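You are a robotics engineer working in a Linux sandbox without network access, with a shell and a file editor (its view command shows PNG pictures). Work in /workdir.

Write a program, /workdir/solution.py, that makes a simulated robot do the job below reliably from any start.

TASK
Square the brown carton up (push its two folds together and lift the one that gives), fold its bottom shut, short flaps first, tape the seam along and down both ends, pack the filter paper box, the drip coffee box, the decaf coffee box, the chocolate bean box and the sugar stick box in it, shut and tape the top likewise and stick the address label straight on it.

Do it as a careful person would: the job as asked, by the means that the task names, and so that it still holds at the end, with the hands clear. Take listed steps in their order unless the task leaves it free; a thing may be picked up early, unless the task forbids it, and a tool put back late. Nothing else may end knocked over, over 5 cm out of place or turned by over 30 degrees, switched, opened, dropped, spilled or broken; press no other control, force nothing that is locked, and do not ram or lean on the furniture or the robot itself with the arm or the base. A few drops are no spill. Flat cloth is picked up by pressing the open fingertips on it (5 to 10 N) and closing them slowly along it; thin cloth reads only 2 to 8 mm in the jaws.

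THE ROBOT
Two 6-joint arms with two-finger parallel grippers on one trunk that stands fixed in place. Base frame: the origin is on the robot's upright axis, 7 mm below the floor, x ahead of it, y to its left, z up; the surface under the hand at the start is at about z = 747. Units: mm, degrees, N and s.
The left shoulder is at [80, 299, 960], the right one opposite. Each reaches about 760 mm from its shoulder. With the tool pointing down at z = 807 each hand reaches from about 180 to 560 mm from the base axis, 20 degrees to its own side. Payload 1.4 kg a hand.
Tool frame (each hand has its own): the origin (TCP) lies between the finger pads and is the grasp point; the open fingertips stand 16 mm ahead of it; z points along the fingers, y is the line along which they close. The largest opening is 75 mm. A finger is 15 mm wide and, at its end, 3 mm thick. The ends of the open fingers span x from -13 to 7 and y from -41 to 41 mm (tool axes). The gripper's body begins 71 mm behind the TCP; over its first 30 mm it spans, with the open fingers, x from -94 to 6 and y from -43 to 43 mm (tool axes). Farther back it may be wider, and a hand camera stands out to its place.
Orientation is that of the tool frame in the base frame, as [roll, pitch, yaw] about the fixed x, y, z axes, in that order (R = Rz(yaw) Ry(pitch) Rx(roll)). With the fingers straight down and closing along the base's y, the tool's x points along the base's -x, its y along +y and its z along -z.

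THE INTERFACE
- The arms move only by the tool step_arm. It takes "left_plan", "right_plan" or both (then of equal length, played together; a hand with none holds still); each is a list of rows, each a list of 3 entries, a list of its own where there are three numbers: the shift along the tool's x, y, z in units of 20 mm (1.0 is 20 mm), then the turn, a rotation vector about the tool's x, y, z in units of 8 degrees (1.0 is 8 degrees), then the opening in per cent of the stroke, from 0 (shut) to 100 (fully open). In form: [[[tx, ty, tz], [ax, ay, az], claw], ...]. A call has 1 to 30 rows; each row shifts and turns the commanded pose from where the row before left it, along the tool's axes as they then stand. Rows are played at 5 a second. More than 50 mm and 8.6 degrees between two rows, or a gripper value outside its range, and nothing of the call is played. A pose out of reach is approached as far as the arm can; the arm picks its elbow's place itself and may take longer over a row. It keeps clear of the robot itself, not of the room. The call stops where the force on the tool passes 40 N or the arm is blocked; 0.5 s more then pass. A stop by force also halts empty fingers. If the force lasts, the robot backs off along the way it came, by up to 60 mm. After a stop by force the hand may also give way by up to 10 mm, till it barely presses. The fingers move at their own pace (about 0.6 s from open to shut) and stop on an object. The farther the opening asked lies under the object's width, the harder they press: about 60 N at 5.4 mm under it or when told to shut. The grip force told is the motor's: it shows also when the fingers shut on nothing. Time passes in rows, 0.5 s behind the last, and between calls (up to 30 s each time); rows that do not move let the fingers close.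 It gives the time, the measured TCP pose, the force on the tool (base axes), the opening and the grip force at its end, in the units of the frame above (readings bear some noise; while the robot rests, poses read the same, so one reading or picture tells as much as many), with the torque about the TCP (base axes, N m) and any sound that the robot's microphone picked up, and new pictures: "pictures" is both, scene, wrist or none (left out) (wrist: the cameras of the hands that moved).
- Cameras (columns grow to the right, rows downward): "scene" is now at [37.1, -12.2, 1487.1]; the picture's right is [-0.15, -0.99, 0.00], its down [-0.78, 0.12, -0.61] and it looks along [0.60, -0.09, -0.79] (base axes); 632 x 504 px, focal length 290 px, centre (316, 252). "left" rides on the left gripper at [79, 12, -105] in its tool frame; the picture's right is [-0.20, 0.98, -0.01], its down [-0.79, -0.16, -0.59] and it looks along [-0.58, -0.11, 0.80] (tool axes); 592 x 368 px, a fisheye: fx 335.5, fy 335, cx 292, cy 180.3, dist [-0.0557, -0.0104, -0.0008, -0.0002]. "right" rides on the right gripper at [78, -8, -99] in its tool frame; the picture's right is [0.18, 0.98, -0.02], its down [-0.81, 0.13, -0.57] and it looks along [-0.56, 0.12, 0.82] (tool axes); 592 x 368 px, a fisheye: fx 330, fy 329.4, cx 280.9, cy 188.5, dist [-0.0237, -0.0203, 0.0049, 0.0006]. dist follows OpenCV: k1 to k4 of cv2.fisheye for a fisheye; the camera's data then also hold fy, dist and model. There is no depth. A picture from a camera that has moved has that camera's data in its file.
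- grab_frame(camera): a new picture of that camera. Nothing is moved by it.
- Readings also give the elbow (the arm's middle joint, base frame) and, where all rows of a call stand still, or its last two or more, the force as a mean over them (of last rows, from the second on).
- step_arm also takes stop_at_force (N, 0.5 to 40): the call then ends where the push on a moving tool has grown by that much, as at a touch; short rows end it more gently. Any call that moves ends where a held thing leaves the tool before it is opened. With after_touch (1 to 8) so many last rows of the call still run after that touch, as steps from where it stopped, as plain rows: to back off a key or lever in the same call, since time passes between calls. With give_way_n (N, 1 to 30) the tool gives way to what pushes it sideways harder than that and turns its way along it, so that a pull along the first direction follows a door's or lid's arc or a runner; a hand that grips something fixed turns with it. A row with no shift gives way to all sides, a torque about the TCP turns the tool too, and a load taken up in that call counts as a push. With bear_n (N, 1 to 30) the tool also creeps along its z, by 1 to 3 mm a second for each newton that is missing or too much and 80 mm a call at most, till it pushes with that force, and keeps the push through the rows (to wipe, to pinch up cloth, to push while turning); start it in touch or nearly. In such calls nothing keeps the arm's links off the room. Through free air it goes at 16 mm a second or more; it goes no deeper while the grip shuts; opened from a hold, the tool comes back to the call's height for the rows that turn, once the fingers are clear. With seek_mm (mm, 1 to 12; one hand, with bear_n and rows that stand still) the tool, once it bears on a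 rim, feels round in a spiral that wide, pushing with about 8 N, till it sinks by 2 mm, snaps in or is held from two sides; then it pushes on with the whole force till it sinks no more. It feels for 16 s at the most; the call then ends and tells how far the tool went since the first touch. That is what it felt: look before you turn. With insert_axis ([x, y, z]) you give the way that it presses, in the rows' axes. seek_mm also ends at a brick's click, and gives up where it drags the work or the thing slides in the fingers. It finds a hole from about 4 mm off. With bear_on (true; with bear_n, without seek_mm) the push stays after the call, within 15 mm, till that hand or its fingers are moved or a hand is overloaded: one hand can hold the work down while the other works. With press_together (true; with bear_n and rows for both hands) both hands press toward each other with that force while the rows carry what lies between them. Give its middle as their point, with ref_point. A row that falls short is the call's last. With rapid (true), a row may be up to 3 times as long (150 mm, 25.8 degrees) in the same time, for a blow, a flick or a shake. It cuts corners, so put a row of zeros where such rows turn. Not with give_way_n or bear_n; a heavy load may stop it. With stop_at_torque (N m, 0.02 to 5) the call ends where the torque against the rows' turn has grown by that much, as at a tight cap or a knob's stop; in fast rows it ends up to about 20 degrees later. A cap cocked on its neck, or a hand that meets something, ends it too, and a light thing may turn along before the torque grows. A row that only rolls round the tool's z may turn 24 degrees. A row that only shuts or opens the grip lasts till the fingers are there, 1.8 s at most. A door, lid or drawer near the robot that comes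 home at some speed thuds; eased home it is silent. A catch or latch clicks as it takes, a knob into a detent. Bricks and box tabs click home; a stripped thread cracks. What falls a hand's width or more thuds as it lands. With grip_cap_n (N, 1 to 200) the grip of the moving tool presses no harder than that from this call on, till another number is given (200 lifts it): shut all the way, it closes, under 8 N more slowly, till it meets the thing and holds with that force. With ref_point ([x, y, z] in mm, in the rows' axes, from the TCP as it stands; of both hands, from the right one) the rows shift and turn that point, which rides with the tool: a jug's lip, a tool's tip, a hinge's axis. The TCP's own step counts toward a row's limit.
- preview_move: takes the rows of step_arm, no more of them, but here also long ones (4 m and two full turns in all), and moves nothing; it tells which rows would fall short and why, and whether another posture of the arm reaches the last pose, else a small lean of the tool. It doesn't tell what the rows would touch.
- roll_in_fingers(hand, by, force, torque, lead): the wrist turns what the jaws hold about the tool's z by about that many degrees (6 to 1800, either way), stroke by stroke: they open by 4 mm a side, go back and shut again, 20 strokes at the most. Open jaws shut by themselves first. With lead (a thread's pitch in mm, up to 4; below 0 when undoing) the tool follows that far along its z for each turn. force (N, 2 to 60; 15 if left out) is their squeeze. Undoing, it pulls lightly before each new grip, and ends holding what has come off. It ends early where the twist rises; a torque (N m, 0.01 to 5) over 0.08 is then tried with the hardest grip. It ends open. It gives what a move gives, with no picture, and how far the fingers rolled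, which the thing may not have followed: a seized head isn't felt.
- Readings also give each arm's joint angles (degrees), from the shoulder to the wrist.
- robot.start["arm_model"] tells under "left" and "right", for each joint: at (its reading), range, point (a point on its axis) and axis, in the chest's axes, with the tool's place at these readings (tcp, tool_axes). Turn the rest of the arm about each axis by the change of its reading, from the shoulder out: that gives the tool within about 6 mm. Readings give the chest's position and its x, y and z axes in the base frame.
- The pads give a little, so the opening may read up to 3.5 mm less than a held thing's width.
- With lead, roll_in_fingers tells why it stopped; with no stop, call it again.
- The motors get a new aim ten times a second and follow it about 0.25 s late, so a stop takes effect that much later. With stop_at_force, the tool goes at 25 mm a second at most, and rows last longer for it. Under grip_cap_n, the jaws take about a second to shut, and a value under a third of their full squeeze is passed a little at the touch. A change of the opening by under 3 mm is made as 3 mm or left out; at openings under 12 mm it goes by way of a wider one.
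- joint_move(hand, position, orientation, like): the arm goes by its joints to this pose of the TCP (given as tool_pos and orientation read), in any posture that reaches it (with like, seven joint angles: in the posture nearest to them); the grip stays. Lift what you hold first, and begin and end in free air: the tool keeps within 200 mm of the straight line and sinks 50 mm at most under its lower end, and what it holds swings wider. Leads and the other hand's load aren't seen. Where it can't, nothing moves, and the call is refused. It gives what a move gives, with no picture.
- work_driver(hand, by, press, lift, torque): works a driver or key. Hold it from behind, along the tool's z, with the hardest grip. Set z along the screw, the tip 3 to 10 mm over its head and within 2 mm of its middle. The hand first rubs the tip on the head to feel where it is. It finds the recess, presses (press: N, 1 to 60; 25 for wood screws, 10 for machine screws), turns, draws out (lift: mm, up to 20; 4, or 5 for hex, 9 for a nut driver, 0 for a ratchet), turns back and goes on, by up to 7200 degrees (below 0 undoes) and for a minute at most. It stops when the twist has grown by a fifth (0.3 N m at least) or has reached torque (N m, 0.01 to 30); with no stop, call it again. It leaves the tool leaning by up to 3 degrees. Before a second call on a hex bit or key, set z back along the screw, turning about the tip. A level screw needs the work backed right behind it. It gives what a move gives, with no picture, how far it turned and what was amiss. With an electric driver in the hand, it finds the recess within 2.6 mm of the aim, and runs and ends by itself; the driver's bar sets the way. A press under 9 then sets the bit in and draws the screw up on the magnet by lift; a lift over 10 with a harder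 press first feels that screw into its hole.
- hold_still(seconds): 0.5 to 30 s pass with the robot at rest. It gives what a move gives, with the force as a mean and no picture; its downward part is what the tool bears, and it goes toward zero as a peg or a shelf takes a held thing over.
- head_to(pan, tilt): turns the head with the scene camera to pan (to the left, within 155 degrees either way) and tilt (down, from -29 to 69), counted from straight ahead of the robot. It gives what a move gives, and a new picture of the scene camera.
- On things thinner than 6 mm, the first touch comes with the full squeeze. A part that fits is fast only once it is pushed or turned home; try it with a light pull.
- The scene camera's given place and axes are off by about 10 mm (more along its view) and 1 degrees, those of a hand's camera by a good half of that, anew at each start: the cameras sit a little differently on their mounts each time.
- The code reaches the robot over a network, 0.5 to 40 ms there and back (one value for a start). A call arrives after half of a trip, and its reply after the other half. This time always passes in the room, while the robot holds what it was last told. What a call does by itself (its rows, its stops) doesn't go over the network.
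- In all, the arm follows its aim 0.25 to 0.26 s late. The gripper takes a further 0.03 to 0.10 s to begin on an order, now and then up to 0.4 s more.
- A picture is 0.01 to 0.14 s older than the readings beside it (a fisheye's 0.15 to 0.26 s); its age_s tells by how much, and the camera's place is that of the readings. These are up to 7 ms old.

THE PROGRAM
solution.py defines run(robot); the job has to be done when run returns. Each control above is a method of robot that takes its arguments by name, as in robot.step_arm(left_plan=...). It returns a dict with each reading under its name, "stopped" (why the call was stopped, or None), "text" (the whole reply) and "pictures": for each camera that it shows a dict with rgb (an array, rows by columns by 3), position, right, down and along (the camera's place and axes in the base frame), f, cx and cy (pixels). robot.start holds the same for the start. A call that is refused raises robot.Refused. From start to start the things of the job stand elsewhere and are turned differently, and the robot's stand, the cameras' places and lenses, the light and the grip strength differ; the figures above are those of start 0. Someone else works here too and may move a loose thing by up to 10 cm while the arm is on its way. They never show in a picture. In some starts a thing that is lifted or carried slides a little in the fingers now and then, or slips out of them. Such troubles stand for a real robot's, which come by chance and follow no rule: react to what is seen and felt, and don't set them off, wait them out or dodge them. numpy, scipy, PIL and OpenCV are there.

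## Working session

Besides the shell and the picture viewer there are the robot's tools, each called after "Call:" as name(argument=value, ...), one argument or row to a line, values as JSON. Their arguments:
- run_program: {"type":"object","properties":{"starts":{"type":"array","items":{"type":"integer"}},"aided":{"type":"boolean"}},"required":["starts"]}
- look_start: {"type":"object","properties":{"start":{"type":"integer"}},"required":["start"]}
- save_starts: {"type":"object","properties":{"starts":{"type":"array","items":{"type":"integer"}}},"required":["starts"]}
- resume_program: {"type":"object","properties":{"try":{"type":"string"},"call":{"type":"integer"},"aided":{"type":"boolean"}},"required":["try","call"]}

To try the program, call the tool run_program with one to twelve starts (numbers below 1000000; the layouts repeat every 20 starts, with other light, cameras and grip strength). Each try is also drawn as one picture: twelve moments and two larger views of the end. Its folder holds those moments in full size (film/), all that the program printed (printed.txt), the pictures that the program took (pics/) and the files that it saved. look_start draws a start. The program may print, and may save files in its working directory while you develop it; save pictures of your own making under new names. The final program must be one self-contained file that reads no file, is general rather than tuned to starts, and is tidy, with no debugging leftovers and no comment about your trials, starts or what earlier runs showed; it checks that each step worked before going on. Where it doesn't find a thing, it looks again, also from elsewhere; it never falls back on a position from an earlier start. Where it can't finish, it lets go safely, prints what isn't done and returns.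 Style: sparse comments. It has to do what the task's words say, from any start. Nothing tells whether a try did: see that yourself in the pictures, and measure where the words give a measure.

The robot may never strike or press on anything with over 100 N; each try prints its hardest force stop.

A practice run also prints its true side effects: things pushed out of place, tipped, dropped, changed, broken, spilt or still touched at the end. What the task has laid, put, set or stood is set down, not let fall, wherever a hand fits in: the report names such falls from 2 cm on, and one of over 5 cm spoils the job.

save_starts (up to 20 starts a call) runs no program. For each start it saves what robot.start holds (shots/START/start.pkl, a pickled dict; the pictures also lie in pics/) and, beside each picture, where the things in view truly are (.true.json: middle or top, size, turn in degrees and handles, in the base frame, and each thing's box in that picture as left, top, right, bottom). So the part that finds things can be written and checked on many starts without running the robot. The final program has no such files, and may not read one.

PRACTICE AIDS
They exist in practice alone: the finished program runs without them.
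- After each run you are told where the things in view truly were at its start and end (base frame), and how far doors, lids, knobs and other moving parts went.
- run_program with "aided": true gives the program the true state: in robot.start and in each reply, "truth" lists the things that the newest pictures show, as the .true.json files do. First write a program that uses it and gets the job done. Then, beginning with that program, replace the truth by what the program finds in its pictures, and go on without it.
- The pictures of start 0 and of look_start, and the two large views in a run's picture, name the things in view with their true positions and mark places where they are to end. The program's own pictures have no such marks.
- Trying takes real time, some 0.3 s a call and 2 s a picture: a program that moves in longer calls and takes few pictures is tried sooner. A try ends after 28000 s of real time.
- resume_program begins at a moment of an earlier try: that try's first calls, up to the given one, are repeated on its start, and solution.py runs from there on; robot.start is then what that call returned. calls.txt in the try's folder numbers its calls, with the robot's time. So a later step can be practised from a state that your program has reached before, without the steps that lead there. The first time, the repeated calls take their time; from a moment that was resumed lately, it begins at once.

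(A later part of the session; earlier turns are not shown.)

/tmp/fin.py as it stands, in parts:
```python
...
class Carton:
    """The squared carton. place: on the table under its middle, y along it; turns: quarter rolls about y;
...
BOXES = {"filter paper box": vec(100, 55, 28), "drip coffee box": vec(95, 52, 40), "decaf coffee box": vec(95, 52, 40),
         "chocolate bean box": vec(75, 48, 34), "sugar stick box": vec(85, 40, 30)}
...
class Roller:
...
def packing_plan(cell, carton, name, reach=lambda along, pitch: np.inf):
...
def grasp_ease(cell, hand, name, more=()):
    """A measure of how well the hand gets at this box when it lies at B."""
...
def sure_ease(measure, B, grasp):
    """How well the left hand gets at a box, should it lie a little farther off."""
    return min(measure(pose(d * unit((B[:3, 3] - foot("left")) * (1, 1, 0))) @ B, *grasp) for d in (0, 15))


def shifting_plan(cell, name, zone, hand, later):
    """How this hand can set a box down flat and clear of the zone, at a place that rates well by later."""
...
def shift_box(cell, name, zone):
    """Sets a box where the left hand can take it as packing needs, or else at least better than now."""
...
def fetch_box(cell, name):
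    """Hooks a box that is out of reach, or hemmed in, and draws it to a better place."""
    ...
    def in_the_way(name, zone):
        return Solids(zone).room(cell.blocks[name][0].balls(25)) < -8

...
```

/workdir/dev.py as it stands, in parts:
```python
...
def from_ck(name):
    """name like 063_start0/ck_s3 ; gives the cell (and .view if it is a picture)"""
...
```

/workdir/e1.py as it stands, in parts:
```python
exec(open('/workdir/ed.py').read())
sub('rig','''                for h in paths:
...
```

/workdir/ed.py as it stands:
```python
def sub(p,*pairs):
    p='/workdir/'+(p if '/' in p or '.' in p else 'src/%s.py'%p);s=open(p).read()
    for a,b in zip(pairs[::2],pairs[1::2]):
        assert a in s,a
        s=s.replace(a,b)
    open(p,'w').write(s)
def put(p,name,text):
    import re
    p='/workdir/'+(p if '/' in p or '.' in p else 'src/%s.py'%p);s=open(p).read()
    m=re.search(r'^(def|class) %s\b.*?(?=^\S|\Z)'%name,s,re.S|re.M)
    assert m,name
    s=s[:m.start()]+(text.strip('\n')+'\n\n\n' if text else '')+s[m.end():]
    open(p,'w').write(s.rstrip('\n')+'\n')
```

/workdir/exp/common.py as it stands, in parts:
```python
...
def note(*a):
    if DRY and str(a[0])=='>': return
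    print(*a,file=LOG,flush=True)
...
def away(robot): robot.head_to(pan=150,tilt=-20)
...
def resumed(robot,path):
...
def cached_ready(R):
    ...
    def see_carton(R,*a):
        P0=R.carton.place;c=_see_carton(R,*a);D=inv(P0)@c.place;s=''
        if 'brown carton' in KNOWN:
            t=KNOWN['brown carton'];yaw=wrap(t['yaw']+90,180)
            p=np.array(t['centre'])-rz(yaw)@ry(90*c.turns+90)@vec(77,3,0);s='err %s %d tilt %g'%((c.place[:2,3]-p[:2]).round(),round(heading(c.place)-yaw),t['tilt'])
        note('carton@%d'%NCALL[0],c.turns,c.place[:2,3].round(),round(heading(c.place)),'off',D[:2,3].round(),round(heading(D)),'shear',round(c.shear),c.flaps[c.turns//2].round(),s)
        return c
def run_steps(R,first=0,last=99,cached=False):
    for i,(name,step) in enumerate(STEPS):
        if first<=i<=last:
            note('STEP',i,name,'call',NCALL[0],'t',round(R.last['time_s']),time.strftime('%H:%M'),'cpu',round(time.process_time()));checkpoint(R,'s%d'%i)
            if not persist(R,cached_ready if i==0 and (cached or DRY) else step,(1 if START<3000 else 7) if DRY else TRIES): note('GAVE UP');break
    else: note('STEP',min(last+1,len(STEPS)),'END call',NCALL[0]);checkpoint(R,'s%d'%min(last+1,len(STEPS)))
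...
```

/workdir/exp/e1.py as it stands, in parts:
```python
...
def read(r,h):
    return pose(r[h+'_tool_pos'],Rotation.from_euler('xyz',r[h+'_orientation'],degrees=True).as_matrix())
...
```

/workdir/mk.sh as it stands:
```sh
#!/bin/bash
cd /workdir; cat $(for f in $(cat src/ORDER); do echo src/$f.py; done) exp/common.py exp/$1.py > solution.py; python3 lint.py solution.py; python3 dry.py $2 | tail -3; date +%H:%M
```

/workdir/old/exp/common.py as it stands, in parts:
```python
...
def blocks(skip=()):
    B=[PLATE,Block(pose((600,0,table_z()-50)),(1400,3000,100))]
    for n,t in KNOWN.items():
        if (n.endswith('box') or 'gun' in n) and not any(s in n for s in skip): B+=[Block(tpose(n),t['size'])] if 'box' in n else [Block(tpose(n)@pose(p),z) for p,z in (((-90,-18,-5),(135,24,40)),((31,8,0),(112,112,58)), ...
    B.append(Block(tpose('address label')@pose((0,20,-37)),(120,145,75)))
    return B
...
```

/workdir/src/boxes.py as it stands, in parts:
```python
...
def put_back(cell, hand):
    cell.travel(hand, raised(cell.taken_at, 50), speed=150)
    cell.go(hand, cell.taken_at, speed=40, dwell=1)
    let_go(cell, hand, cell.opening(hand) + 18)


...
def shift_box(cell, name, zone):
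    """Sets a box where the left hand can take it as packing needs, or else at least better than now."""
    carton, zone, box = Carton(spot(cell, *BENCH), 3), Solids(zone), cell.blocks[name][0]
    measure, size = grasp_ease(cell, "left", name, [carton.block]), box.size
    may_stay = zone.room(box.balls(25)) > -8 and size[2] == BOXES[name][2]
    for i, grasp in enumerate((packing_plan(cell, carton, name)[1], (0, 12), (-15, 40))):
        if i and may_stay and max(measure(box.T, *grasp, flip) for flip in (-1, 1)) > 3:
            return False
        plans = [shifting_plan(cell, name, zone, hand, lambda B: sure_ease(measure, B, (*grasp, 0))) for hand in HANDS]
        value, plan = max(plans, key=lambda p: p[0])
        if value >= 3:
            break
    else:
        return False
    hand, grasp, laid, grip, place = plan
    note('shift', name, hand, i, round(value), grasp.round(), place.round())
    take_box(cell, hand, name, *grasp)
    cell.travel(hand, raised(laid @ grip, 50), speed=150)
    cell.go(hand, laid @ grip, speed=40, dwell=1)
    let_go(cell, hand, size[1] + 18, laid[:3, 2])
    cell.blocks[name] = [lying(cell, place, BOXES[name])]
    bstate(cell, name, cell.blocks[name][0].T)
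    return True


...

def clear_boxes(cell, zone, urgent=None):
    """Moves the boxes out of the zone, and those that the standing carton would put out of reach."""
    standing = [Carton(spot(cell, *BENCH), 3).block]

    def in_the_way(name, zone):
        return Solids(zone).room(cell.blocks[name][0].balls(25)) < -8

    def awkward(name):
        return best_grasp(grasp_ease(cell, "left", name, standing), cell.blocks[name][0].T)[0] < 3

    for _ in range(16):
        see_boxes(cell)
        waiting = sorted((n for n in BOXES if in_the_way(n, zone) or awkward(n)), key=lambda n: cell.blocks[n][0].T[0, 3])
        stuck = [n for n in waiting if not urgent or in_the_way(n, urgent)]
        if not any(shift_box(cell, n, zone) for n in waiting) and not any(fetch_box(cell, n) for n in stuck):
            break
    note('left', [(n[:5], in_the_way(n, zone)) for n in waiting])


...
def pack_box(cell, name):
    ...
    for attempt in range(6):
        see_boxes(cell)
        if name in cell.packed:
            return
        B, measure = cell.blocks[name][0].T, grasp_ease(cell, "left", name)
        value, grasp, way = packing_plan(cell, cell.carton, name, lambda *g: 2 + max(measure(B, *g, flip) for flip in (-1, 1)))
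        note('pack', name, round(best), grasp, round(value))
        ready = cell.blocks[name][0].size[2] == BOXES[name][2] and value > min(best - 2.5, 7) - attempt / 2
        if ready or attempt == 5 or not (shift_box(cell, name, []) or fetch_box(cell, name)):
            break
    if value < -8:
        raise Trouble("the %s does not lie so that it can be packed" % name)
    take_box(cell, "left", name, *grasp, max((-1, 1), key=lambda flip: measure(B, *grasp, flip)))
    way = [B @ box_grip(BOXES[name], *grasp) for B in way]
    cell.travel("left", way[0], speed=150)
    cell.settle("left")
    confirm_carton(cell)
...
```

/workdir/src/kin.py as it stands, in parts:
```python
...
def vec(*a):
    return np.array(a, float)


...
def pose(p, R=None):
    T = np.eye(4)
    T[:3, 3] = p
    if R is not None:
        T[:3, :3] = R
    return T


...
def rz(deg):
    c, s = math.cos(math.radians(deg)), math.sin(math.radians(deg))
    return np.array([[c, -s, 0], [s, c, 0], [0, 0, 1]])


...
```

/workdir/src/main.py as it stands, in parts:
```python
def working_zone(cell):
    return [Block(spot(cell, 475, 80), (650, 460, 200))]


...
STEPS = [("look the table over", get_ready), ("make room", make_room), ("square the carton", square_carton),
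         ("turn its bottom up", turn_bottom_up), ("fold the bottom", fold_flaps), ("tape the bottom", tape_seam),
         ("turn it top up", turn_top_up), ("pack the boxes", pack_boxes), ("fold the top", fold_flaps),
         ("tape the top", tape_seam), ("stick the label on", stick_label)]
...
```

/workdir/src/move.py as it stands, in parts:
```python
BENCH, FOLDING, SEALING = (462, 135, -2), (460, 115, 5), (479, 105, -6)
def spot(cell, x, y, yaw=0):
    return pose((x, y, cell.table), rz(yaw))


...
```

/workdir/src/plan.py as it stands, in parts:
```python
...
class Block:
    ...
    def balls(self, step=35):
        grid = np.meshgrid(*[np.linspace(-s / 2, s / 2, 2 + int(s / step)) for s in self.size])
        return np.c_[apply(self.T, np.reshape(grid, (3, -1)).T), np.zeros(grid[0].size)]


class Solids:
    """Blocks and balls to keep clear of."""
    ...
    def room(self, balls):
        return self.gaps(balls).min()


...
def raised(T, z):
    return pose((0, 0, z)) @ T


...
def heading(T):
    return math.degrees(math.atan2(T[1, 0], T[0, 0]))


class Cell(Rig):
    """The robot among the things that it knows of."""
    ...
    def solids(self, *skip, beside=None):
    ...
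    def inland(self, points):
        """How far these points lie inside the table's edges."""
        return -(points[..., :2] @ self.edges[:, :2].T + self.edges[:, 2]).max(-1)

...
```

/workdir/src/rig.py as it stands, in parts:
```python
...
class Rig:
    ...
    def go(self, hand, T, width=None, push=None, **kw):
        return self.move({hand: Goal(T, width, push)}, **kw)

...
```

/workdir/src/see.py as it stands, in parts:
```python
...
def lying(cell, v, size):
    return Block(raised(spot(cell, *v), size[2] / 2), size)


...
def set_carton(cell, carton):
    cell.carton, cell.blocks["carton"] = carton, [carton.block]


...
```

```bash
cd /workdir; python3 vw.py 096_start814 58 105 410 413 430 434 c=500,300,780 z=1.8; cp v/a.png v/b.png; cat > t.py <<'EOF'
exec(open('dev.py').read())
c=from_ck('096_start812/ck_v114')
for n,g in c.blocks.items(): print(n,[(b.T[:3,3].round(),round(heading(b.T)),b.size) for b in g][:1])
print(c.table)
EOF
python3 t.py; python3 vw.py 096_start812 | cut -c1-200; ls runs/096_start812/pics | sed -n 40,70p | tr '\n' ' '
```

```text
trunk [(array([-60.,   0., 880.]), 0, array([458., 848.,  60.]))]
table [(array([600.,   0., 693.]), 0, array([1400., 3000.,  100.]))]
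sheet [(array([698., -59., 873.]), -14, array([  4., 420., 297.]))]
gun [(array([ 294., -289.,  767.]), -15, array([135.,  24.,  40.]))]
feeder [(array([ 335., -493.,  781.]), -22, array([118., 120.,  75.]))]
carton [(array([292.,   2., 748.]), 13, array([253., 372.,  10.]))]
sugar stick box [(array([580., 259., 758.]), -59, array([85., 40., 30.]))]
filter paper box [(array([362., 433., 757.]), 29, array([100.,  55.,  28.]))]
chocolate bean box [(array([459., 466., 760.]), -68, array([75., 48., 34.]))]
drip coffee box [(array([489., 350., 763.]), -8, array([95., 52., 40.]))]
decaf coffee box [(array([550., 452., 763.]), -82, array([95., 52., 40.]))]
743.3901094300479
55 56 57 58 59 60 63l 75 80l 92 97l 109 114l 129 130 131 132 133 138l 150 153l 165 168 176 177 178 179 180 181 182 185 208 211 214 229 232 235 247 250 262 263 266 279 282 318 321 333 334 336r 347l 348
035_left.png 039_right.json 039_right.png 042_right.json 042_right.png 044_right.json 044_right.png 046_right.json 046_right.png 049_right.json 049_right.png 051_right.json 051_right.png 054_right.json 054_right.png 056_right.json 056_right.png 058_right.json 058_right.png 061_right.json 061_right.png 063_right.json 063_right.png 066_scene.json 066_scene.png 067_scene.json 067_scene.png 068_scene.json 068_scene.png 069_scene.json 069_scene.png 
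```

View /workdir/v/b.png

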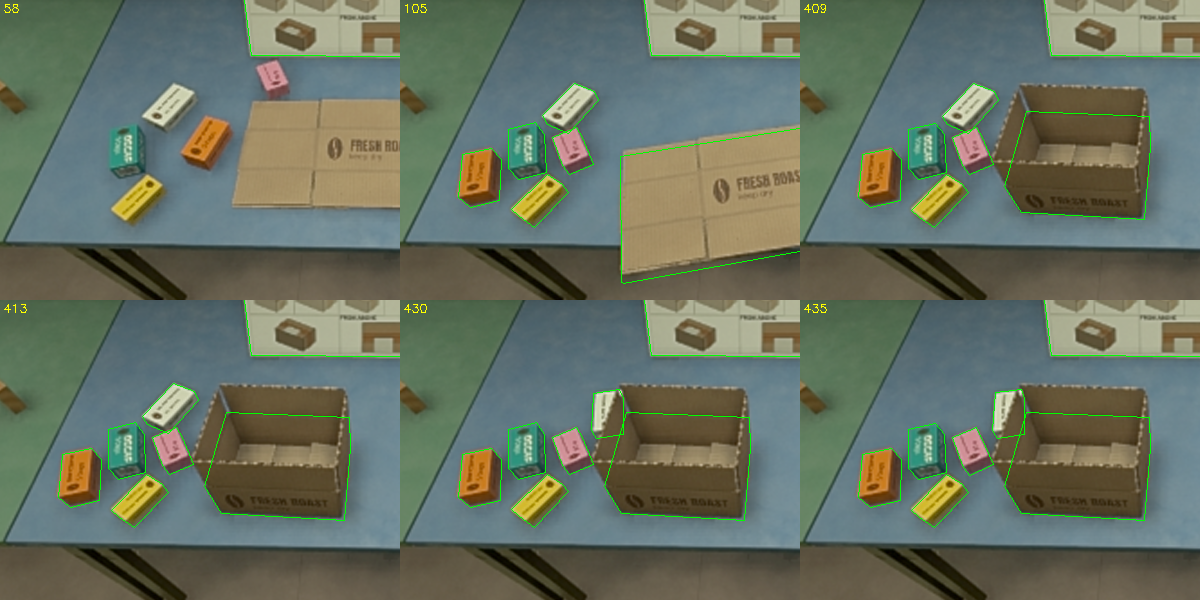

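```bash
cd /workdir; cat > t.py <<'EOF'
exec(open('dev.py').read())
import time
c=from_ck('096_start814/ck_v413')
for n in BOXES: b=c.blocks[n][0];print(n,b.T[:2,3].round(),round(heading(b.T)),c.inland(b.balls()).min().round())
print([ (x,c.inland(vec(x,340,0)).round()) for x in (300,350)])
name='filter paper box';carton=Carton(spot(c,*BENCH),3)
g=packing_plan(c,carton,name)[1];print(g)
for gone in ([],['sugar stick box'],['chocolate bean box'],list(BOXES)[1:]):
    keep={n:c.blocks.pop(n) for n in gone};t=time.time()
    m=grasp_ease(c,'left',name,[carton.block])
    val,plan=shifting_plan(c,name,Solids([]),'left',lambda B:sure_ease(m,B,(*g,0)))
    print(gone,val,plan and plan[-1],time.time()-t)
    if len(gone)==4:
        for x in range(250,660,25): print(x,' '.join('%4d'%max(-99,max(sure_ease(m,raised(spot(c,x,y,a),14),(*g,0)) for a in range(-100,101,20))) for y in range(275,620,25)))
    c.blocks.update(keep)
EOF
python3 t.py; cat dry.py; cat dryall.sh; cat dsum
```

```text
filter paper box [626. 397.] -25 181.0
drip coffee box [454. 524.] 16 64.0
decaf coffee box [514. 454.] 17 132.0
chocolate bean box [515. 365.] 30 146.0
sugar stick box [406. 400.] -31 34.0
[(300, np.float64(-24.0)), (350, np.float64(26.0))]
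[39.  -7.7]
[] 1.7754366721105566 [384.5 313.1   4. ] 2.60304594039917
['sugar stick box'] 12 [381.6 340.   87.2] 2.9211833477020264
['chocolate bean box'] 12 [548.2 324.4 107.7] 2.499333143234253
['drip coffee box', 'decaf coffee box', 'chocolate bean box', 'sugar stick box'] 12 [384.5 340.3  92. ] 2.6688833236694336
250   41   41   41   41   41   42   51   60   67   76   98  105  106  103
275   53   59   66   66   66   66   76   76   89  101  105  108  105  102
300   50   54   74   89   91   91   97  101  106  108  106  103  100   96
325   27   41   54   79   96  106  103  106  102  102  100   97   93   89
350   13   28   45   66   86   97  106  102   97   96  101   90   86   81
375   -2    8   31   56   73   91  101   97   91   96   97   95   85   76
400  -18    7   32   55   69   91   96   91   83   92   90   87   83   79
425  -17    7   32   47   66   91   89   83   73   84   81   78   71   56
450  -16    8   25   45   67   86   81   71   73   69   60   49   37   28
475  -28   -3   21   43   68   77   65   48   73   67   58   49   40   32
500  -27   -5   19   44   67   51   33   48   61   55   47   37   26   13
525  -29   -4   20   45   33   17   26   28   24   18   11    2  -99  -99
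550  -13   -1   22   11  -20    4   28   28   19   10    1  -99  -99  -99
575    3  -99  -51  -35  -10    5   15   13    9    4  -99  -99  -99  -99
600  -99  -99  -99  -99  -99  -99  -99  -99  -99  -99  -99  -99  -99  -99
625  -99  -99  -99  -99  -99  -99  -99  -99  -99  -99  -99  -99  -99  -99
650  -99  -99  -99  -99  -99  -99  -99  -99  -99  -99  -99  -99  -99  -99
import sys,os,pickle,json,runpy,traceback,numpy as np
from scipy.spatial.transform import Rotation as Ro
n=int(sys.argv[1]) if len(sys.argv)>1 else 0
os.makedirs(f'/tmp/dry_start{n}',exist_ok=True);os.chdir(f'/tmp/dry_start{n}');os.environ['DRY']='1'
class Dry:
    class Refused(Exception): pass
    def __init__(s):
        s.start=pickle.load(open(f'/workdir/shots/{n%20}/start.pkl','rb'));s.start['stopped']=None
        s.r=dict(s.start,text='');s.dry=True
    def put(s,h,p,R): s.r[h+'_tool_pos']=p;s.r[h+'_orientation']=R.as_euler('xyz',degrees=True)
    def step_arm(s,**kw):
        for h in ('left','right'):
            if h+'_plan' in kw:
                p=np.array(s.r[h+'_tool_pos'],float);R=Ro.from_euler('xyz',s.r[h+'_orientation'],degrees=True)
                for t,a,w in kw[h+'_plan']:
                    p=p+R.apply(np.array(t)*20);R=R*Ro.from_rotvec(np.array(a)*8,degrees=True)
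                s.put(h,p,R);s.r[h+'_opening']=w*0.75;k=len(kw[h+'_plan'])
        s.r['time_s']+=0.5+k/5
        return dict(s.r)
    def __getattr__(s,name): return lambda **kw: dict(s.r)
try: runpy.run_path(os.environ.get('SOL','/workdir/solution.py'))['run'](Dry());print('dry ok')
except Exception: print(''.join(traceback.format_exc().splitlines(True)[-9:])[-1200:])
os.system('grep -v -e "t=" -e "^(" log.txt | tail -12 | cut -c1-200; tail -1 log.txt | cut -c1-60')
#!/bin/bash
cd /workdir; cat $(for f in $(cat src/ORDER); do echo src/$f.py; done) exp/common.py exp/full.py > /tmp/full.py
echo ${@:-$(seq 0 19)} | tr ' ' '\n' | OMP_NUM_THREADS=1 OPENBLAS_NUM_THREADS=1 SOL=/tmp/full.py xargs -P2 -I{} sh -c 'python3 dry.py $((1000+{})) > /tmp/dryout{}.txt 2>&1'
#!/bin/bash
for n in "$@"; do f=/tmp/dry_start$n/log.txt; echo -n "$n $(grep -h ^table $f | cut -c7-): "; grep -E 'TROUBLE|edge|tight|GAVE|END' $f | sed -E 's/:[0-9]+//g; s/ +/ /g; s/STEP 11 //; s/ call.*//' | grep -vE 'TROUBLE (moved|slipped)' | uniq | cut -c1-110 | tr '\n' '|'; grep -B3 Error /tmp/dryout$((n-1000)).txt; echo; done
```

```bash
cd /workdir; python3 - <<'EOF'
exec(open('/workdir/ed.py').read())
sub('boxes','''def clear_boxes(cell, zone, urgent=None):''','''def in_the_way(cell, name, zone):
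    return Solids(zone).room(cell.blocks[name][0].balls(25)) < -8


def make_way(cell, name):
    """Moves another box off the handiest part of the table."""
    zone = [Block(spot(cell, 400, 345), (280, 160, 200))]
    return any(shift_box(cell, n, zone) for n in reversed(BOXES) if n not in (name, *cell.packed) and in_the_way(cell, n, zone))


def clear_boxes(cell, zone, urgent=None):''','''    def in_the_way(name, zone):
        return Solids(zone).room(cell.blocks[name][0].balls(25)) < -8

''','','in_the_way(n, zone) or','in_the_way(cell, n, zone) or','in_the_way(n, urgent)','in_the_way(cell, n, urgent)','in_the_way(n, zone))','in_the_way(cell, n, zone))',
'or fetch_box(cell, name)):','or fetch_box(cell, name) or make_way(cell, name)):',
'''    cell.go(hand, laid @ grip, speed=40, dwell=1)''','''    cell.go(hand, laid @ grip, speed=25, dwell=1, stop_at_force=20)''',
'''    cell.go(hand, cell.taken_at, speed=40, dwell=1)''','''    cell.go(hand, cell.taken_at, speed=40, dwell=1)''')
EOF
cat > exp/r.py <<'EOF'
def run(robot):
    R,_=resumed(robot,'/workdir/runs/096_start814/ck_s7.pkl')
    try: run_steps(R,7,7)
    except Exception: note('CRASH',traceback.format_exc()[-900:])
    away(robot)
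EOF
./mk.sh r 814; grep -E "^(pack|shift|fetch|TROU)" /tmp/dry_start814/log.txt; ls exp
```

```text
STEP 8 END call 515
STEP 8 END call 515
dry ok
22:46
pack filter paper box 7 [39.  35.1] -59
shift filter paper box left 2 12 [11. 32. -0.  5.] [610. 314.   9.]
pack filter paper box 7 [39. 27.] -52
fetch filter paper box -9 -9 [  2.    5.  -19.6   5.  106.5] [611. 310.] 11
shift sugar stick box left 0 12 [-17.  40.  -0.  10.] [577. 543. -20.]
pack filter paper box 7 [39. 27.] -52
shift filter paper box left 0 12 [ 17.  37.  -0. -10.] [382. 337.  90.]
pack filter paper box 7 [39.  -8.7] 7
pack drip coffee box 9 [13.6 40.1] 9
pack decaf coffee box 8 [11.7 38.9] 8
pack chocolate bean box 10 [-20.9  -9.8] -11
shift chocolate bean box left 0 12 [22. 26. -0. -8.] [380. 439. -91.]
pack chocolate bean box 10 [  2.3 -19.1] 10
pack sugar stick box 11 [11.1 40.4] 11
common.py
drop.py
e1.py
e10.py
e11.py
e12.py
e13.py
e14.py
e15.py
e16.py
e17.py
e18.py
e19.py
e2.py
e20.py
e21.py
e22.py
e23.py
e24.py
e25.py
e26.py
e27.py
e28.py
e29.py
e3.py
e30.py
e31.py
e32.py
e33.py
e34.py
e35.py
e36.py
e37.py
e38.py
e39.py
e4.py
e40.py
e41.py
e42.py
e43.py
e5.py
e6.py
e7.py
e8.py
e9.py
full.py
gdry.py
r.py
rig_old.py
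wall.py
x1.py
```

```bash
cd /workdir; cat > exp/mc.py <<'EOF'
def shuffle(R):
    old=[R.blocks.pop(n)[0].T[:2,3] for n in BOXES]
    for _ in range(3000):
        for n in BOXES: R.blocks.pop(n,None)
        for n,i in zip(BOXES,DICE.permutation(5)):
            b=lying(R,(*(old[i]+DICE.uniform(-25,25,2)),DICE.uniform(-90,90)),BOXES[n])
            if R.solids('table').room(b.balls(15))<6 or R.inland(b.balls()).min()<5: break
            R.blocks[n]=[b]
        else: break
    note('boxes',[(R.blocks[n][0].T[:2,3].round(),round(heading(R.blocks[n][0].T))) for n in BOXES])
_shift=shift_box
def shift_box(R,n,z):
    ok=_shift(R,n,z)
    if ok: b=R.blocks[n][0];b.T=b.T@pose((*DICE.normal(0,3,2),0),rz(DICE.normal(0,1.5)))
    return ok
def stand(R):
    if R.carton is None: set_carton(R,Carton(spot(R,*BENCH),3))
    see_carton(R);clear_boxes(R,working_zone(R))
def run(robot):
    R=Cell(robot);cached_ready(R);shuffle(R)
    STEPS[:]=[STEPS[0],STEPS[1],('stand',stand),STEPS[7]]
    try: run_steps(R,1)
    except Exception: note('CRASH',traceback.format_exc()[-900:])
EOF
cat > mc.sh <<'EOF'
#!/bin/bash
cd /workdir; cat $(for f in $(cat src/ORDER); do echo src/$f.py; done) exp/common.py exp/mc.py > /tmp/mc.py
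echo $@ | tr ' ' '\n' | OMP_NUM_THREADS=1 OPENBLAS_NUM_THREADS=1 SOL=/tmp/mc.py xargs -P2 -I{} sh -c 'python3 dry.py {} > /tmp/dryout{}.txt 2>&1'
EOF
chmod +x mc.sh; time ./mc.sh $(seq 5000 5009); for n in $(seq 5000 5009); do tail -1 /tmp/dry_start$n/log.txt; done
```

```text
STEP 4 END call 158
STEP 4 END call 165
STEP 4 END call 111
STEP 4 END call 164
STEP 4 END call 131
STEP 4 END call 209
STEP 4 END call 149
STEP 4 END call 122
STEP 4 END call 160
STEP 4 END call 120
real	7m18.908s
user	13m13.994s
sys	0m0.851s
```

```bash
cd /workdir; (nice ./mc.sh $(seq 5010 5119) > /dev/null 2>&1 &); ./mk.sh full 1014
```

```text
STEP 11 END call 466
STEP 11 END call 466
dry ok
22:55
```

Call:
run_program(
  starts=[814,812,825,826,827,828,829,830,831,832,833,834],
  aided=true,
)

```text
start 814: the program ran to its end; ended at 1721 s after 928 calls; force stops 0; side effects: none; picture: runs/097_start814/film.png
truly, at the start (base frame, mm): brown carton middle [522.0, 124.0, 741.0], turned -91.0 degrees; filter paper box middle [623.0, 397.0, 753.0], turned -27.0 degrees; brown carton inside top [477.0, 124.0, 817.0], turned -91.0 degrees; drip coffee box middle [528.0, 298.0, 759.0], turned -19.0 degrees; decaf coffee box middle [510.0, 453.0, 759.0], turned -164.0 degrees; chocolate bean box middle [700.0, 189.0, 756.0], turned 25.0 degrees; sugar stick box middle [405.0, 401.0, 754.0], turned 147.0 degrees; address label middle [482.0, -361.0, 814.0], turned -91.0 degrees; brown carton back bottom flap middle [431.0, -25.0, 750.0], turned to 0.0 degrees (shut 90.0, open 0.0); brown carton right bottom flap middle [434.0, -60.0, 743.0], turned to -0.0 degrees (shut 90.0, open 0.0); brown carton front bottom flap middle [433.0, 125.0, 741.0], turned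 to 0.0 degrees (shut 90.0, open 0.0); brown carton left bottom flap middle [438.0, 160.0, 747.0], turned to 0.0 degrees (shut 90.0, open 0.0); brown carton back wall middle [519.0, -26.0, 750.0], turned to 178.0 degrees (shut 90.0, open 0.0); brown carton left wall middle [523.0, 159.0, 747.0], turned to 2.0 degrees (shut 90.0, open 0.0); brown carton back top flap middle [608.0, -28.0, 750.0], turned to 0.0 degrees (shut 90.0, open 0.0); red tape gun middle [553.0, -222.0, 768.0], turned 9.0 degrees
truly, at the end (base frame, mm): brown carton middle [567.0, 98.0, 791.0], turned -93.0 degrees; label feeder middle [515.0, -361.0, 776.0], turned -91.0 degrees; roast sample tin middle [473.0, -700.0, 770.0], turned -91.0 degrees; brown carton left wall middle [496.0, 214.0, 791.0], turned to 91.0 degrees (shut 90.0, open 0.0); roast sample tin middle [471.0, -775.0, 770.0], turned -91.0 degrees; brown carton left top flap middle [493.0, 176.0, 838.0], turned to 90.0 degrees (shut 90.0, open 0.0)
truly, parts that move: brown carton back bottom flap turns from 90 (shut) to 0 (open) degrees: 0 at the start, -1.4 to 90.7 on the way, 90 at the end; brown carton right bottom flap turns from 90 (shut) to 0 (open) degrees: -0 at the start, -0 to 168.9 on the way, 89.7 at the end; brown carton front bottom flap turns from 90 (shut) to 0 (open) degrees: 0 at the start, -4.4 to 90.6 on the way, 90 at the end; brown carton left bottom flap turns from 90 (shut) to 0 (open) degrees: 0 at the start, 0 to 165.6 on the way, 89.9 at the end; brown carton back wall turns from 90 (shut) to 0 (open) degrees: 178 at the start, 45 to 178 on the way, 89 at the end; brown carton left wall turns from 90 (shut) to 0 (open) degrees: 2 at the start, 2 to 135 on the way, 91 at the end; brown carton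 back top flap turns from 90 (shut) to 0 (open) degrees: 0 at the start, 0 to 90.3 on the way, 90.3 at the end; brown carton left top flap turns from 90 (shut) to 0 (open) degrees: 0 at the start, 0 to 109.6 on the way, 90 at the end

start 812: the program ran to its end; ended at 1663 s after 914 calls; force stops 0; side effects: none; picture: runs/097_start812/film.png
truly, at the start (base frame, mm): brown carton middle [280.0, 79.0, 745.0], turned -79.0 degrees; filter paper box middle [360.0, 432.0, 757.0], turned 28.0 degrees; brown carton inside top [236.0, 70.0, 822.0], turned -79.0 degrees; drip coffee box middle [377.0, 313.0, 763.0], turned -94.0 degrees; decaf coffee box middle [478.0, 166.0, 763.0], turned 111.0 degrees; chocolate bean box middle [286.0, 245.0, 760.0], turned -6.0 degrees; sugar stick box middle [580.0, 259.0, 758.0], turned -60.0 degrees; address label middle [305.0, -480.0, 818.0], turned -111.0 degrees; brown carton back wall middle [310.0, -68.0, 754.0], turned to 178.0 degrees (shut 90.0, open 0.0); brown carton back bottom flap middle [223.0, -86.0, 754.0], turned to 0.0 degrees (shut 90.0, open 0.0); brown carton front bottom flap middle [193.0, 61.0, 745.0], turned to 0.0 degrees (shut 90.0, open 0.0); brown carton back top flap middle [397.0, -51.0, 754.0], turned to 0.0 degrees (shut 90.0, open 0.0); brown carton left wall middle [273.0, 113.0, 751.0], turned to 2.0 degrees (shut 90.0, open 0.0); brown carton left bottom flap middle [190.0, 96.0, 751.0], turned to 0.0 degrees (shut 90.0, open 0.0); brown carton front top flap middle [367.0, 96.0, 745.0], turned to 0.0 degrees (shut 90.0, open 0.0); brown carton left top flap middle [356.0, 130.0, 751.0], turned to 0.0 degrees (shut 90.0, open 0.0)
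truly, at the end (base frame, mm): brown carton middle [565.0, 100.0, 795.0], turned -93.0 degrees; address label middle [461.0, 101.0, 848.0], turned -3.0 degrees; label feeder middle [336.0, -492.0, 781.0], turned -111.0 degrees; red tape gun middle [382.0, -287.0, 772.0], turned -12.0 degrees; slate coaster middle [361.0, 719.0, 747.0], turned -28.0 degrees; roast sample tin middle [292.0, -781.0, 774.0], turned -94.0 degrees; brown carton left wall middle [494.0, 217.0, 795.0], turned to 91.0 degrees (shut 90.0, open 0.0); brown carton left top flap middle [491.0, 179.0, 842.0], turned to 89.9 degrees (shut 90.0, open 0.0); roast sample tin middle [287.0, -856.0, 774.0], turned -94.0 degrees
truly, parts that move: brown carton back wall turns from 90 (shut) to 0 (open) degrees: 178 at the start, 45.5 to 178 on the way, 89 at the end; brown carton back bottom flap turns from 90 (shut) to 0 (open) degrees: 0 at the start, -1.4 to 90.6 on the way, 90 at the end; brown carton front bottom flap turns from 90 (shut) to 0 (open) degrees: 0 at the start, -4.1 to 90.6 on the way, 90 at the end; brown carton back top flap turns from 90 (shut) to 0 (open) degrees: 0 at the start, 0 to 90.3 on the way, 90.2 at the end; brown carton left wall turns from 90 (shut) to 0 (open) degrees: 2 at the start, 2 to 109.8 on the way, 91 at the end; brown carton left bottom flap turns from 90 (shut) to 0 (open) degrees: 0 at the start, 0 to 165.3 on the way, 90 at the end; brown carton front top flap turns from 90 (shut) to 0 (open) degrees: 0 at the start, -0.5 to 90.3 on the way, 90.2 at the end; brown carton left top flap turns from 90 (shut) to 0 (open) degrees: 0 at the start, 0 to 110.2 on the way, 89.9 at the end

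start 825: the program ran to its end; ended at 1685 s after 919 calls; force stops 0; side effects: none; picture: runs/097_start825/film.png
truly, at the start (base frame, mm): brown carton middle [411.0, 102.0, 746.0], turned -103.0 degrees; filter paper box middle [680.0, 321.0, 758.0], turned 69.0 degrees; brown carton inside top [367.0, 112.0, 822.0], turned -103.0 degrees; drip coffee box middle [343.0, 291.0, 764.0], turned -86.0 degrees; decaf coffee box middle [473.0, 336.0, 764.0], turned 34.0 degrees; chocolate bean box middle [635.0, 135.0, 761.0], turned 59.0 degrees; sugar stick box middle [591.0, 24.0, 759.0], turned 164.0 degrees; address label middle [415.0, -429.0, 819.0], turned -120.0 degrees; brown carton back bottom flap middle [291.0, -24.0, 755.0], turned to 0.0 degrees (shut 90.0, open 0.0); brown carton back wall middle [378.0, -44.0, 755.0], turned to 178.0 degrees (shut 90.0, open 0.0); brown carton right bottom flap middle [287.0, -60.0, 748.0], turned to -0.0 degrees (shut 90.0, open 0.0); brown carton back top flap middle [464.0, -64.0, 755.0], turned to 0.0 degrees (shut 90.0, open 0.0); brown carton front bottom flap middle [324.0, 122.0, 746.0], turned to 0.0 degrees (shut 90.0, open 0.0); red tape gun middle [449.0, -255.0, 773.0], turned -12.0 degrees; brown carton left bottom flap middle [336.0, 155.0, 752.0], turned to 0.0 degrees (shut 90.0, open 0.0); brown carton left wall middle [419.0, 136.0, 752.0], turned to 2.0 degrees (shut 90.0, open 0.0)
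truly, at the end (base frame, mm): brown carton middle [567.0, 95.0, 796.0], turned -95.0 degrees; label feeder middle [444.0, -446.0, 781.0], turned -120.0 degrees; roast sample tin middle [290.0, -715.0, 775.0], turned -97.0 degrees; roast sample tin middle [281.0, -790.0, 775.0], turned -97.0 degrees; riser post middle [463.0, -739.0, 805.0], turned -97.0 degrees; riser knob middle [373.0, -775.0, 753.0], turned -97.0 degrees; red tape gun middle [446.0, -251.0, 773.0], turned -10.0 degrees; brown carton left wall middle [500.0, 215.0, 796.0], turned to 91.1 degrees (shut 90.0, open 0.0); riser post middle [458.0, -787.0, 805.0], turned -97.0 degrees; brown carton left top flap middle [496.0, 177.0, 843.0], turned to 89.9 degrees (shut 90.0, open 0.0); roast sample tin middle [272.0, -864.0, 775.0], turned -97.0 degrees
truly, parts that move: brown carton back bottom flap turns from 90 (shut) to 0 (open) degrees: 0 at the start, -1.5 to 90.6 on the way, 90 at the end; brown carton back wall turns from 90 (shut) to 0 (open) degrees: 178 at the start, 45 to 178 on the way, 88.9 at the end; brown carton right bottom flap turns from 90 (shut) to 0 (open) degrees: -0 at the start, -0 to 169.2 on the way, 89.7 at the end; brown carton back top flap turns from 90 (shut) to 0 (open) degrees: 0 at the start, 0 to 90.3 on the way, 90.2 at the end; brown carton front bottom flap turns from 90 (shut) to 0 (open) degrees: 0 at the start, -4.9 to 90.6 on the way, 90 at the end; brown carton left bottom flap turns from 90 (shut) to 0 (open) degrees: 0 at the start, 0 to 165.8 on the way, 89.9 at the end; brown carton left wall turns from 90 (shut) to 0 (open) degrees: 2 at the start, 2 to 107.2 on the way, 91.1 at the end; brown carton left top flap turns from 90 (shut) to 0 (open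) degrees: 0 at the start, 0 to 111.3 on the way, 89.9 at the end

start 826: the program ran to its end; ended at 1696 s after 931 calls; force stops 0; side effects: none; picture: runs/097_start826/film.png
truly, at the start (base frame, mm): brown carton middle [364.0, 27.0, 746.0], turned -81.0 degrees; filter paper box middle [612.0, 305.0, 758.0], turned 68.0 degrees; brown carton inside top [320.0, 21.0, 823.0], turned -81.0 degrees; drip coffee box middle [251.0, 254.0, 764.0], turned 71.0 degrees; decaf coffee box middle [486.0, 280.0, 764.0], turned 80.0 degrees; chocolate bean box middle [557.0, -51.0, 761.0], turned -75.0 degrees; sugar stick box middle [367.0, 349.0, 759.0], turned -88.0 degrees; address label middle [323.0, -442.0, 819.0], turned -118.0 degrees; label feeder middle [352.0, -458.0, 782.0], turned -118.0 degrees; red tape gun middle [396.0, -282.0, 773.0], turned -10.0 degrees; brown carton left wall middle [359.0, 62.0, 752.0], turned to 2.0 degrees (shut 90.0, open 0.0); brown carton left bottom flap middle [275.0, 49.0, 752.0], turned to 0.0 degrees (shut 90.0, open 0.0); brown carton left top flap middle [443.0, 75.0, 752.0], turned to 0.0 degrees (shut 90.0, open 0.0); brown carton front bottom flap middle [276.0, 14.0, 746.0], turned to 0.0 degrees (shut 90.0, open 0.0); brown carton front top flap middle [452.0, 41.0, 746.0], turned to 0.0 degrees (shut 90.0, open 0.0); brown carton right bottom flap middle [308.0, -168.0, 749.0], turned to -0.0 degrees (shut 90.0, open 0.0)
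truly, at the end (base frame, mm): brown carton middle [568.0, 102.0, 797.0], turned -93.0 degrees; brown carton inside top [491.0, 106.0, 752.0], turned -93.0 degrees; label feeder middle [352.0, -458.0, 782.0], turned -118.0 degrees; slate coaster middle [382.0, 659.0, 748.0], turned 44.0 degrees; red tape gun middle [397.0, -276.0, 773.0], turned -7.0 degrees; roast sample tin middle [326.0, -772.0, 775.0], turned -91.0 degrees; brown carton left wall middle [497.0, 220.0, 797.0], turned to 91.1 degrees (shut 90.0, open 0.0); brown carton left top flap middle [494.0, 181.0, 843.0], turned to 90.0 degrees (shut 90.0, open 0.0); roast sample tin middle [325.0, -847.0, 775.0], turned -91.0 degrees
truly, parts that move: brown carton left wall turns from 90 (shut) to 0 (open) degrees: 2 at the start, 2 to 135 on the way, 91.1 at the end; brown carton left bottom flap turns from 90 (shut) to 0 (open) degrees: 0 at the start, 0 to 166.9 on the way, 89.9 at the end; brown carton left top flap turns from 90 (shut) to 0 (open) degrees: 0 at the start, 0 to 109.4 on the way, 90 at the end; brown carton front bottom flap turns from 90 (shut) to 0 (open) degrees: 0 at the start, -3.7 to 90.9 on the way, 90 at the end; brown carton front top flap turns from 90 (shut) to 0 (open) degrees: 0 at the start, -0.2 to 90.3 on the way, 90.2 at the end; brown carton right bottom flap turns from 90 (shut) to 0 (open) degrees: -0 at the start, -0 to 168.8 on the way, 89.7 at the end; brown carton back bottom flap turns from 90 (shut) to 0 (open) degrees: 0 at the start, -1.4 to 90.9 on the way, 90 at the end; brown carton right wall turns from 90 (shut) to 0 (open) degrees: 2 at the start, 2 to 135 on the way, 91.1 at the end
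Trouble: stopped in row 5 (left hand): the held thing left the tool; the commanded pose is now the measured one.

start 827: the program ran to its end; ended at 1643 s after 900 calls; force stops 0; side effects: none; picture: runs/097_start827/film.png
truly, at the start (base frame, mm): filter paper box middle [532.0, 443.0, 758.0], turned 11.0 degrees; brown carton inside top [494.0, 93.0, 823.0], turned -117.0 degrees; drip coffee box middle [362.0, 181.0, 764.0], turned 91.0 degrees; decaf coffee box middle [548.0, 300.0, 764.0], turned -42.0 degrees; chocolate bean box middle [418.0, 423.0, 761.0], turned -76.0 degrees; sugar stick box middle [717.0, 412.0, 759.0], turned -6.0 degrees; address label middle [415.0, -454.0, 819.0], turned -100.0 degrees; brown carton right bottom flap middle [373.0, -52.0, 748.0], turned to -0.0 degrees (shut 90.0, open 0.0); brown carton back bottom flap middle [386.0, -19.0, 755.0], turned to 0.0 degrees (shut 90.0, open 0.0); brown carton back wall middle [465.0, -60.0, 755.0], turned to 178.0 degrees (shut 90.0, open 0.0); brown carton front bottom flap middle [454.0, 114.0, 746.0], turned to 0.0 degrees (shut 90.0, open 0.0); brown carton back top flap middle [543.0, -101.0, 755.0], turned to 0.0 degrees (shut 90.0, open 0.0); brown carton left bottom flap middle [474.0, 143.0, 752.0], turned to 0.0 degrees (shut 90.0, open 0.0); brown carton left wall middle [549.0, 104.0, 752.0], turned to 2.0 degrees (shut 90.0, open 0.0); slate coaster middle [483.0, 688.0, 748.0], turned 25.0 degrees; brown carton left top flap middle [625.0, 65.0, 752.0], turned to 0.0 degrees (shut 90.0, open 0.0)
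truly, at the end (base frame, mm): brown carton middle [566.0, 97.0, 796.0], turned -93.0 degrees; address label middle [464.0, 100.0, 849.0], turned -3.0 degrees; label feeder middle [448.0, -460.0, 782.0], turned -100.0 degrees; slate coaster middle [483.0, 688.0, 748.0], turned 25.0 degrees; brown carton left wall middle [496.0, 215.0, 796.0], turned to 91.2 degrees (shut 90.0, open 0.0); brown carton left top flap middle [493.0, 177.0, 843.0], turned to 90.0 degrees (shut 90.0, open 0.0); roast sample tin middle [479.0, -760.0, 775.0], turned -90.0 degrees
truly, parts that move: brown carton right bottom flap turns from 90 (shut) to 0 (open) degrees: -0 at the start, -0 to 168.8 on the way, 89.7 at the end; brown carton back bottom flap turns from 90 (shut) to 0 (open) degrees: 0 at the start, -1.4 to 90.6 on the way, 90 at the end; brown carton back wall turns from 90 (shut) to 0 (open) degrees: 178 at the start, 45 to 178 on the way, 88.8 at the end; brown carton front bottom flap turns from 90 (shut) to 0 (open) degrees: 0 at the start, -4 to 90.6 on the way, 90 at the end; brown carton back top flap turns from 90 (shut) to 0 (open) degrees: 0 at the start, 0 to 90.3 on the way, 90.3 at the end; brown carton left bottom flap turns from 90 (shut) to 0 (open) degrees: 0 at the start, 0 to 166.5 on the way, 89.7 at the end; brown carton left wall turns from 90 (shut) to 0 (open) degrees: 2 at the start, 2 to 135 on the way, 91.2 at the end; brown carton left top flap turns from 90 (shut) to 0 (open) degrees: 0 at the start, 0 to 111.7 on the way, 90 at the end

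start 828: the program ran to its end; ended at 1731 s after 922 calls; force stops 0; side effects: none; picture: runs/097_start828/film.png
truly, at the start (base frame, mm): filter paper box middle [657.0, -17.0, 760.0], turned 79.0 degrees; brown carton inside top [455.0, 143.0, 825.0], turned -115.0 degrees; drip coffee box middle [442.0, 455.0, 766.0], turned -165.0 degrees; decaf coffee box middle [717.0, 367.0, 766.0], turned -49.0 degrees; chocolate bean box middle [690.0, 193.0, 763.0], turned 107.0 degrees; sugar stick box middle [381.0, 359.0, 761.0], turned 69.0 degrees; address label middle [367.0, -433.0, 821.0], turned -115.0 degrees; label feeder middle [397.0, -447.0, 784.0], turned -115.0 degrees; brown carton left bottom flap middle [434.0, 192.0, 755.0], turned to 0.0 degrees (shut 90.0, open 0.0); brown carton front bottom flap middle [415.0, 161.0, 748.0], turned to 0.0 degrees (shut 90.0, open 0.0); red tape gun middle [463.0, -267.0, 775.0], turned -16.0 degrees; brown carton back bottom flap middle [353.0, 25.0, 757.0], turned to 0.0 degrees (shut 90.0, open 0.0); brown carton left wall middle [511.0, 156.0, 755.0], turned to 2.0 degrees (shut 90.0, open 0.0); brown carton right bottom flap middle [341.0, -8.0, 751.0], turned to -0.0 degrees (shut 90.0, open 0.0); brown carton back wall middle [433.0, -12.0, 757.0], turned to 178.0 degrees (shut 90.0, open 0.0); brown carton left top flap middle [588.0, 120.0, 755.0], turned to 0.0 degrees (shut 90.0, open 0.0)
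truly, at the end (base frame, mm): brown carton middle [566.0, 98.0, 799.0], turned -93.0 degrees; address label middle [461.0, 97.0, 851.0], turned -5.0 degrees; label feeder middle [397.0, -447.0, 784.0], turned -115.0 degrees; roast sample tin middle [421.0, -752.0, 777.0], turned -92.0 degrees; red tape gun middle [470.0, -264.0, 775.0], turned -14.0 degrees; brown carton left wall middle [495.0, 215.0, 799.0], turned to 91.1 degrees (shut 90.0, open 0.0); brown carton left top flap middle [493.0, 177.0, 846.0], turned to 90.0 degrees (shut 90.0, open 0.0)
truly, parts that move: brown carton left bottom flap turns from 90 (shut) to 0 (open) degrees: 0 at the start, 0 to 163.9 on the way, 89.7 at the end; brown carton front bottom flap turns from 90 (shut) to 0 (open) degrees: 0 at the start, -5 to 90.6 on the way, 90 at the end; brown carton back bottom flap turns from 90 (shut) to 0 (open) degrees: 0 at the start, -1.4 to 90.7 on the way, 90 at the end; brown carton left wall turns from 90 (shut) to 0 (open) degrees: 2 at the start, 2 to 135 on the way, 91.1 at the end; brown carton right bottom flap turns from 90 (shut) to 0 (open) degrees: -0 at the start, -0 to 168.7 on the way, 89.7 at the end; brown carton back wall turns from 90 (shut) to 0 (open) degrees: 178 at the start, 45 to 178 on the way, 88.9 at the end; brown carton left top flap turns from 90 (shut) to 0 (open) degrees: 0 at the start, 0 to 110.7 on the way, 90 at the end; brown carton right wall turns from 90 (shut) to 0 (open) degrees: 2 at the start, 2 to 135 on the way, 91.1 at the end
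Trouble: the left hand missed the chocolate bean box.

start 829: the program ran to its end; ended at 1629 s after 911 calls; force stops 0; side effects: none; picture: runs/097_start829/film.png
truly, at the start (base frame, mm): brown carton middle [366.0, 93.0, 748.0], turned -99.0 degrees; filter paper box middle [404.0, 397.0, 760.0], turned -178.0 degrees; brown carton inside top [322.0, 100.0, 824.0], turned -99.0 degrees; drip coffee box middle [315.0, 480.0, 766.0], turned -75.0 degrees; decaf coffee box middle [260.0, 307.0, 766.0], turned -156.0 degrees; chocolate bean box middle [590.0, 344.0, 763.0], turned 56.0 degrees; sugar stick box middle [449.0, 294.0, 761.0], turned -65.0 degrees; address label middle [419.0, -400.0, 821.0], turned -72.0 degrees; brown carton back bottom flap middle [255.0, -41.0, 757.0], turned to 0.0 degrees (shut 90.0, open 0.0); brown carton back wall middle [342.0, -55.0, 757.0], turned to 178.0 degrees (shut 90.0, open 0.0); brown carton front bottom flap middle [278.0, 107.0, 748.0], turned to 0.0 degrees (shut 90.0, open 0.0); brown carton left bottom flap middle [288.0, 141.0, 754.0], turned to 0.0 degrees (shut 90.0, open 0.0); brown carton back top flap middle [430.0, -69.0, 757.0], turned to 0.0 degrees (shut 90.0, open 0.0); brown carton left wall middle [372.0, 128.0, 754.0], turned to 2.0 degrees (shut 90.0, open 0.0); brown carton front top flap middle [454.0, 79.0, 748.0], turned to 0.0 degrees (shut 90.0, open 0.0); brown carton left top flap middle [455.0, 114.0, 754.0], turned to 0.0 degrees (shut 90.0, open 0.0)
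truly, at the end (base frame, mm): brown carton middle [566.0, 97.0, 798.0], turned -94.0 degrees; address label middle [463.0, 100.0, 851.0], turned -4.0 degrees; label feeder middle [450.0, -389.0, 783.0], turned -72.0 degrees; roast sample tin middle [408.0, -715.0, 777.0], turned -87.0 degrees; slate coaster middle [313.0, 777.0, 750.0], turned -36.0 degrees; roast sample tin middle [412.0, -790.0, 777.0], turned -87.0 degrees; brown carton left wall middle [498.0, 216.0, 798.0], turned to 91.1 degrees (shut 90.0, open 0.0); brown carton left top flap middle [494.0, 178.0, 845.0], turned to 90.0 degrees (shut 90.0, open 0.0)
truly, parts that move: brown carton back bottom flap turns from 90 (shut) to 0 (open) degrees: 0 at the start, -1.4 to 90.7 on the way, 90 at the end; brown carton back wall turns from 90 (shut) to 0 (open) degrees: 178 at the start, 45 to 178 on the way, 88.9 at the end; brown carton front bottom flap turns from 90 (shut) to 0 (open) degrees: 0 at the start, -5.2 to 90.6 on the way, 90 at the end; brown carton left bottom flap turns from 90 (shut) to 0 (open) degrees: 0 at the start, 0 to 164.6 on the way, 89.7 at the end; brown carton back top flap turns from 90 (shut) to 0 (open) degrees: 0 at the start, 0 to 90.3 on the way, 90.3 at the end; brown carton left wall turns from 90 (shut) to 0 (open) degrees: 2 at the start, 2 to 135 on the way, 91.1 at the end; brown carton front top flap turns from 90 (shut) to 0 (open) degrees: 0 at the start, -0.3 to 90.3 on the way, 90.2 at the end; brown carton left top flap turns from 90 (shut) to 0 (open) degrees: 0 at the start, 0 to 110.2 on the way, 90 at the end
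Trouble: stopped in row 5 (left hand): the held thing left the tool; the commanded pose is now the measured one.

start 830: the program ran to its end; ended at 1806 s after 995 calls; force stops 2, the hardest at 40 N; side effects: none; picture: runs/097_start830/film.png
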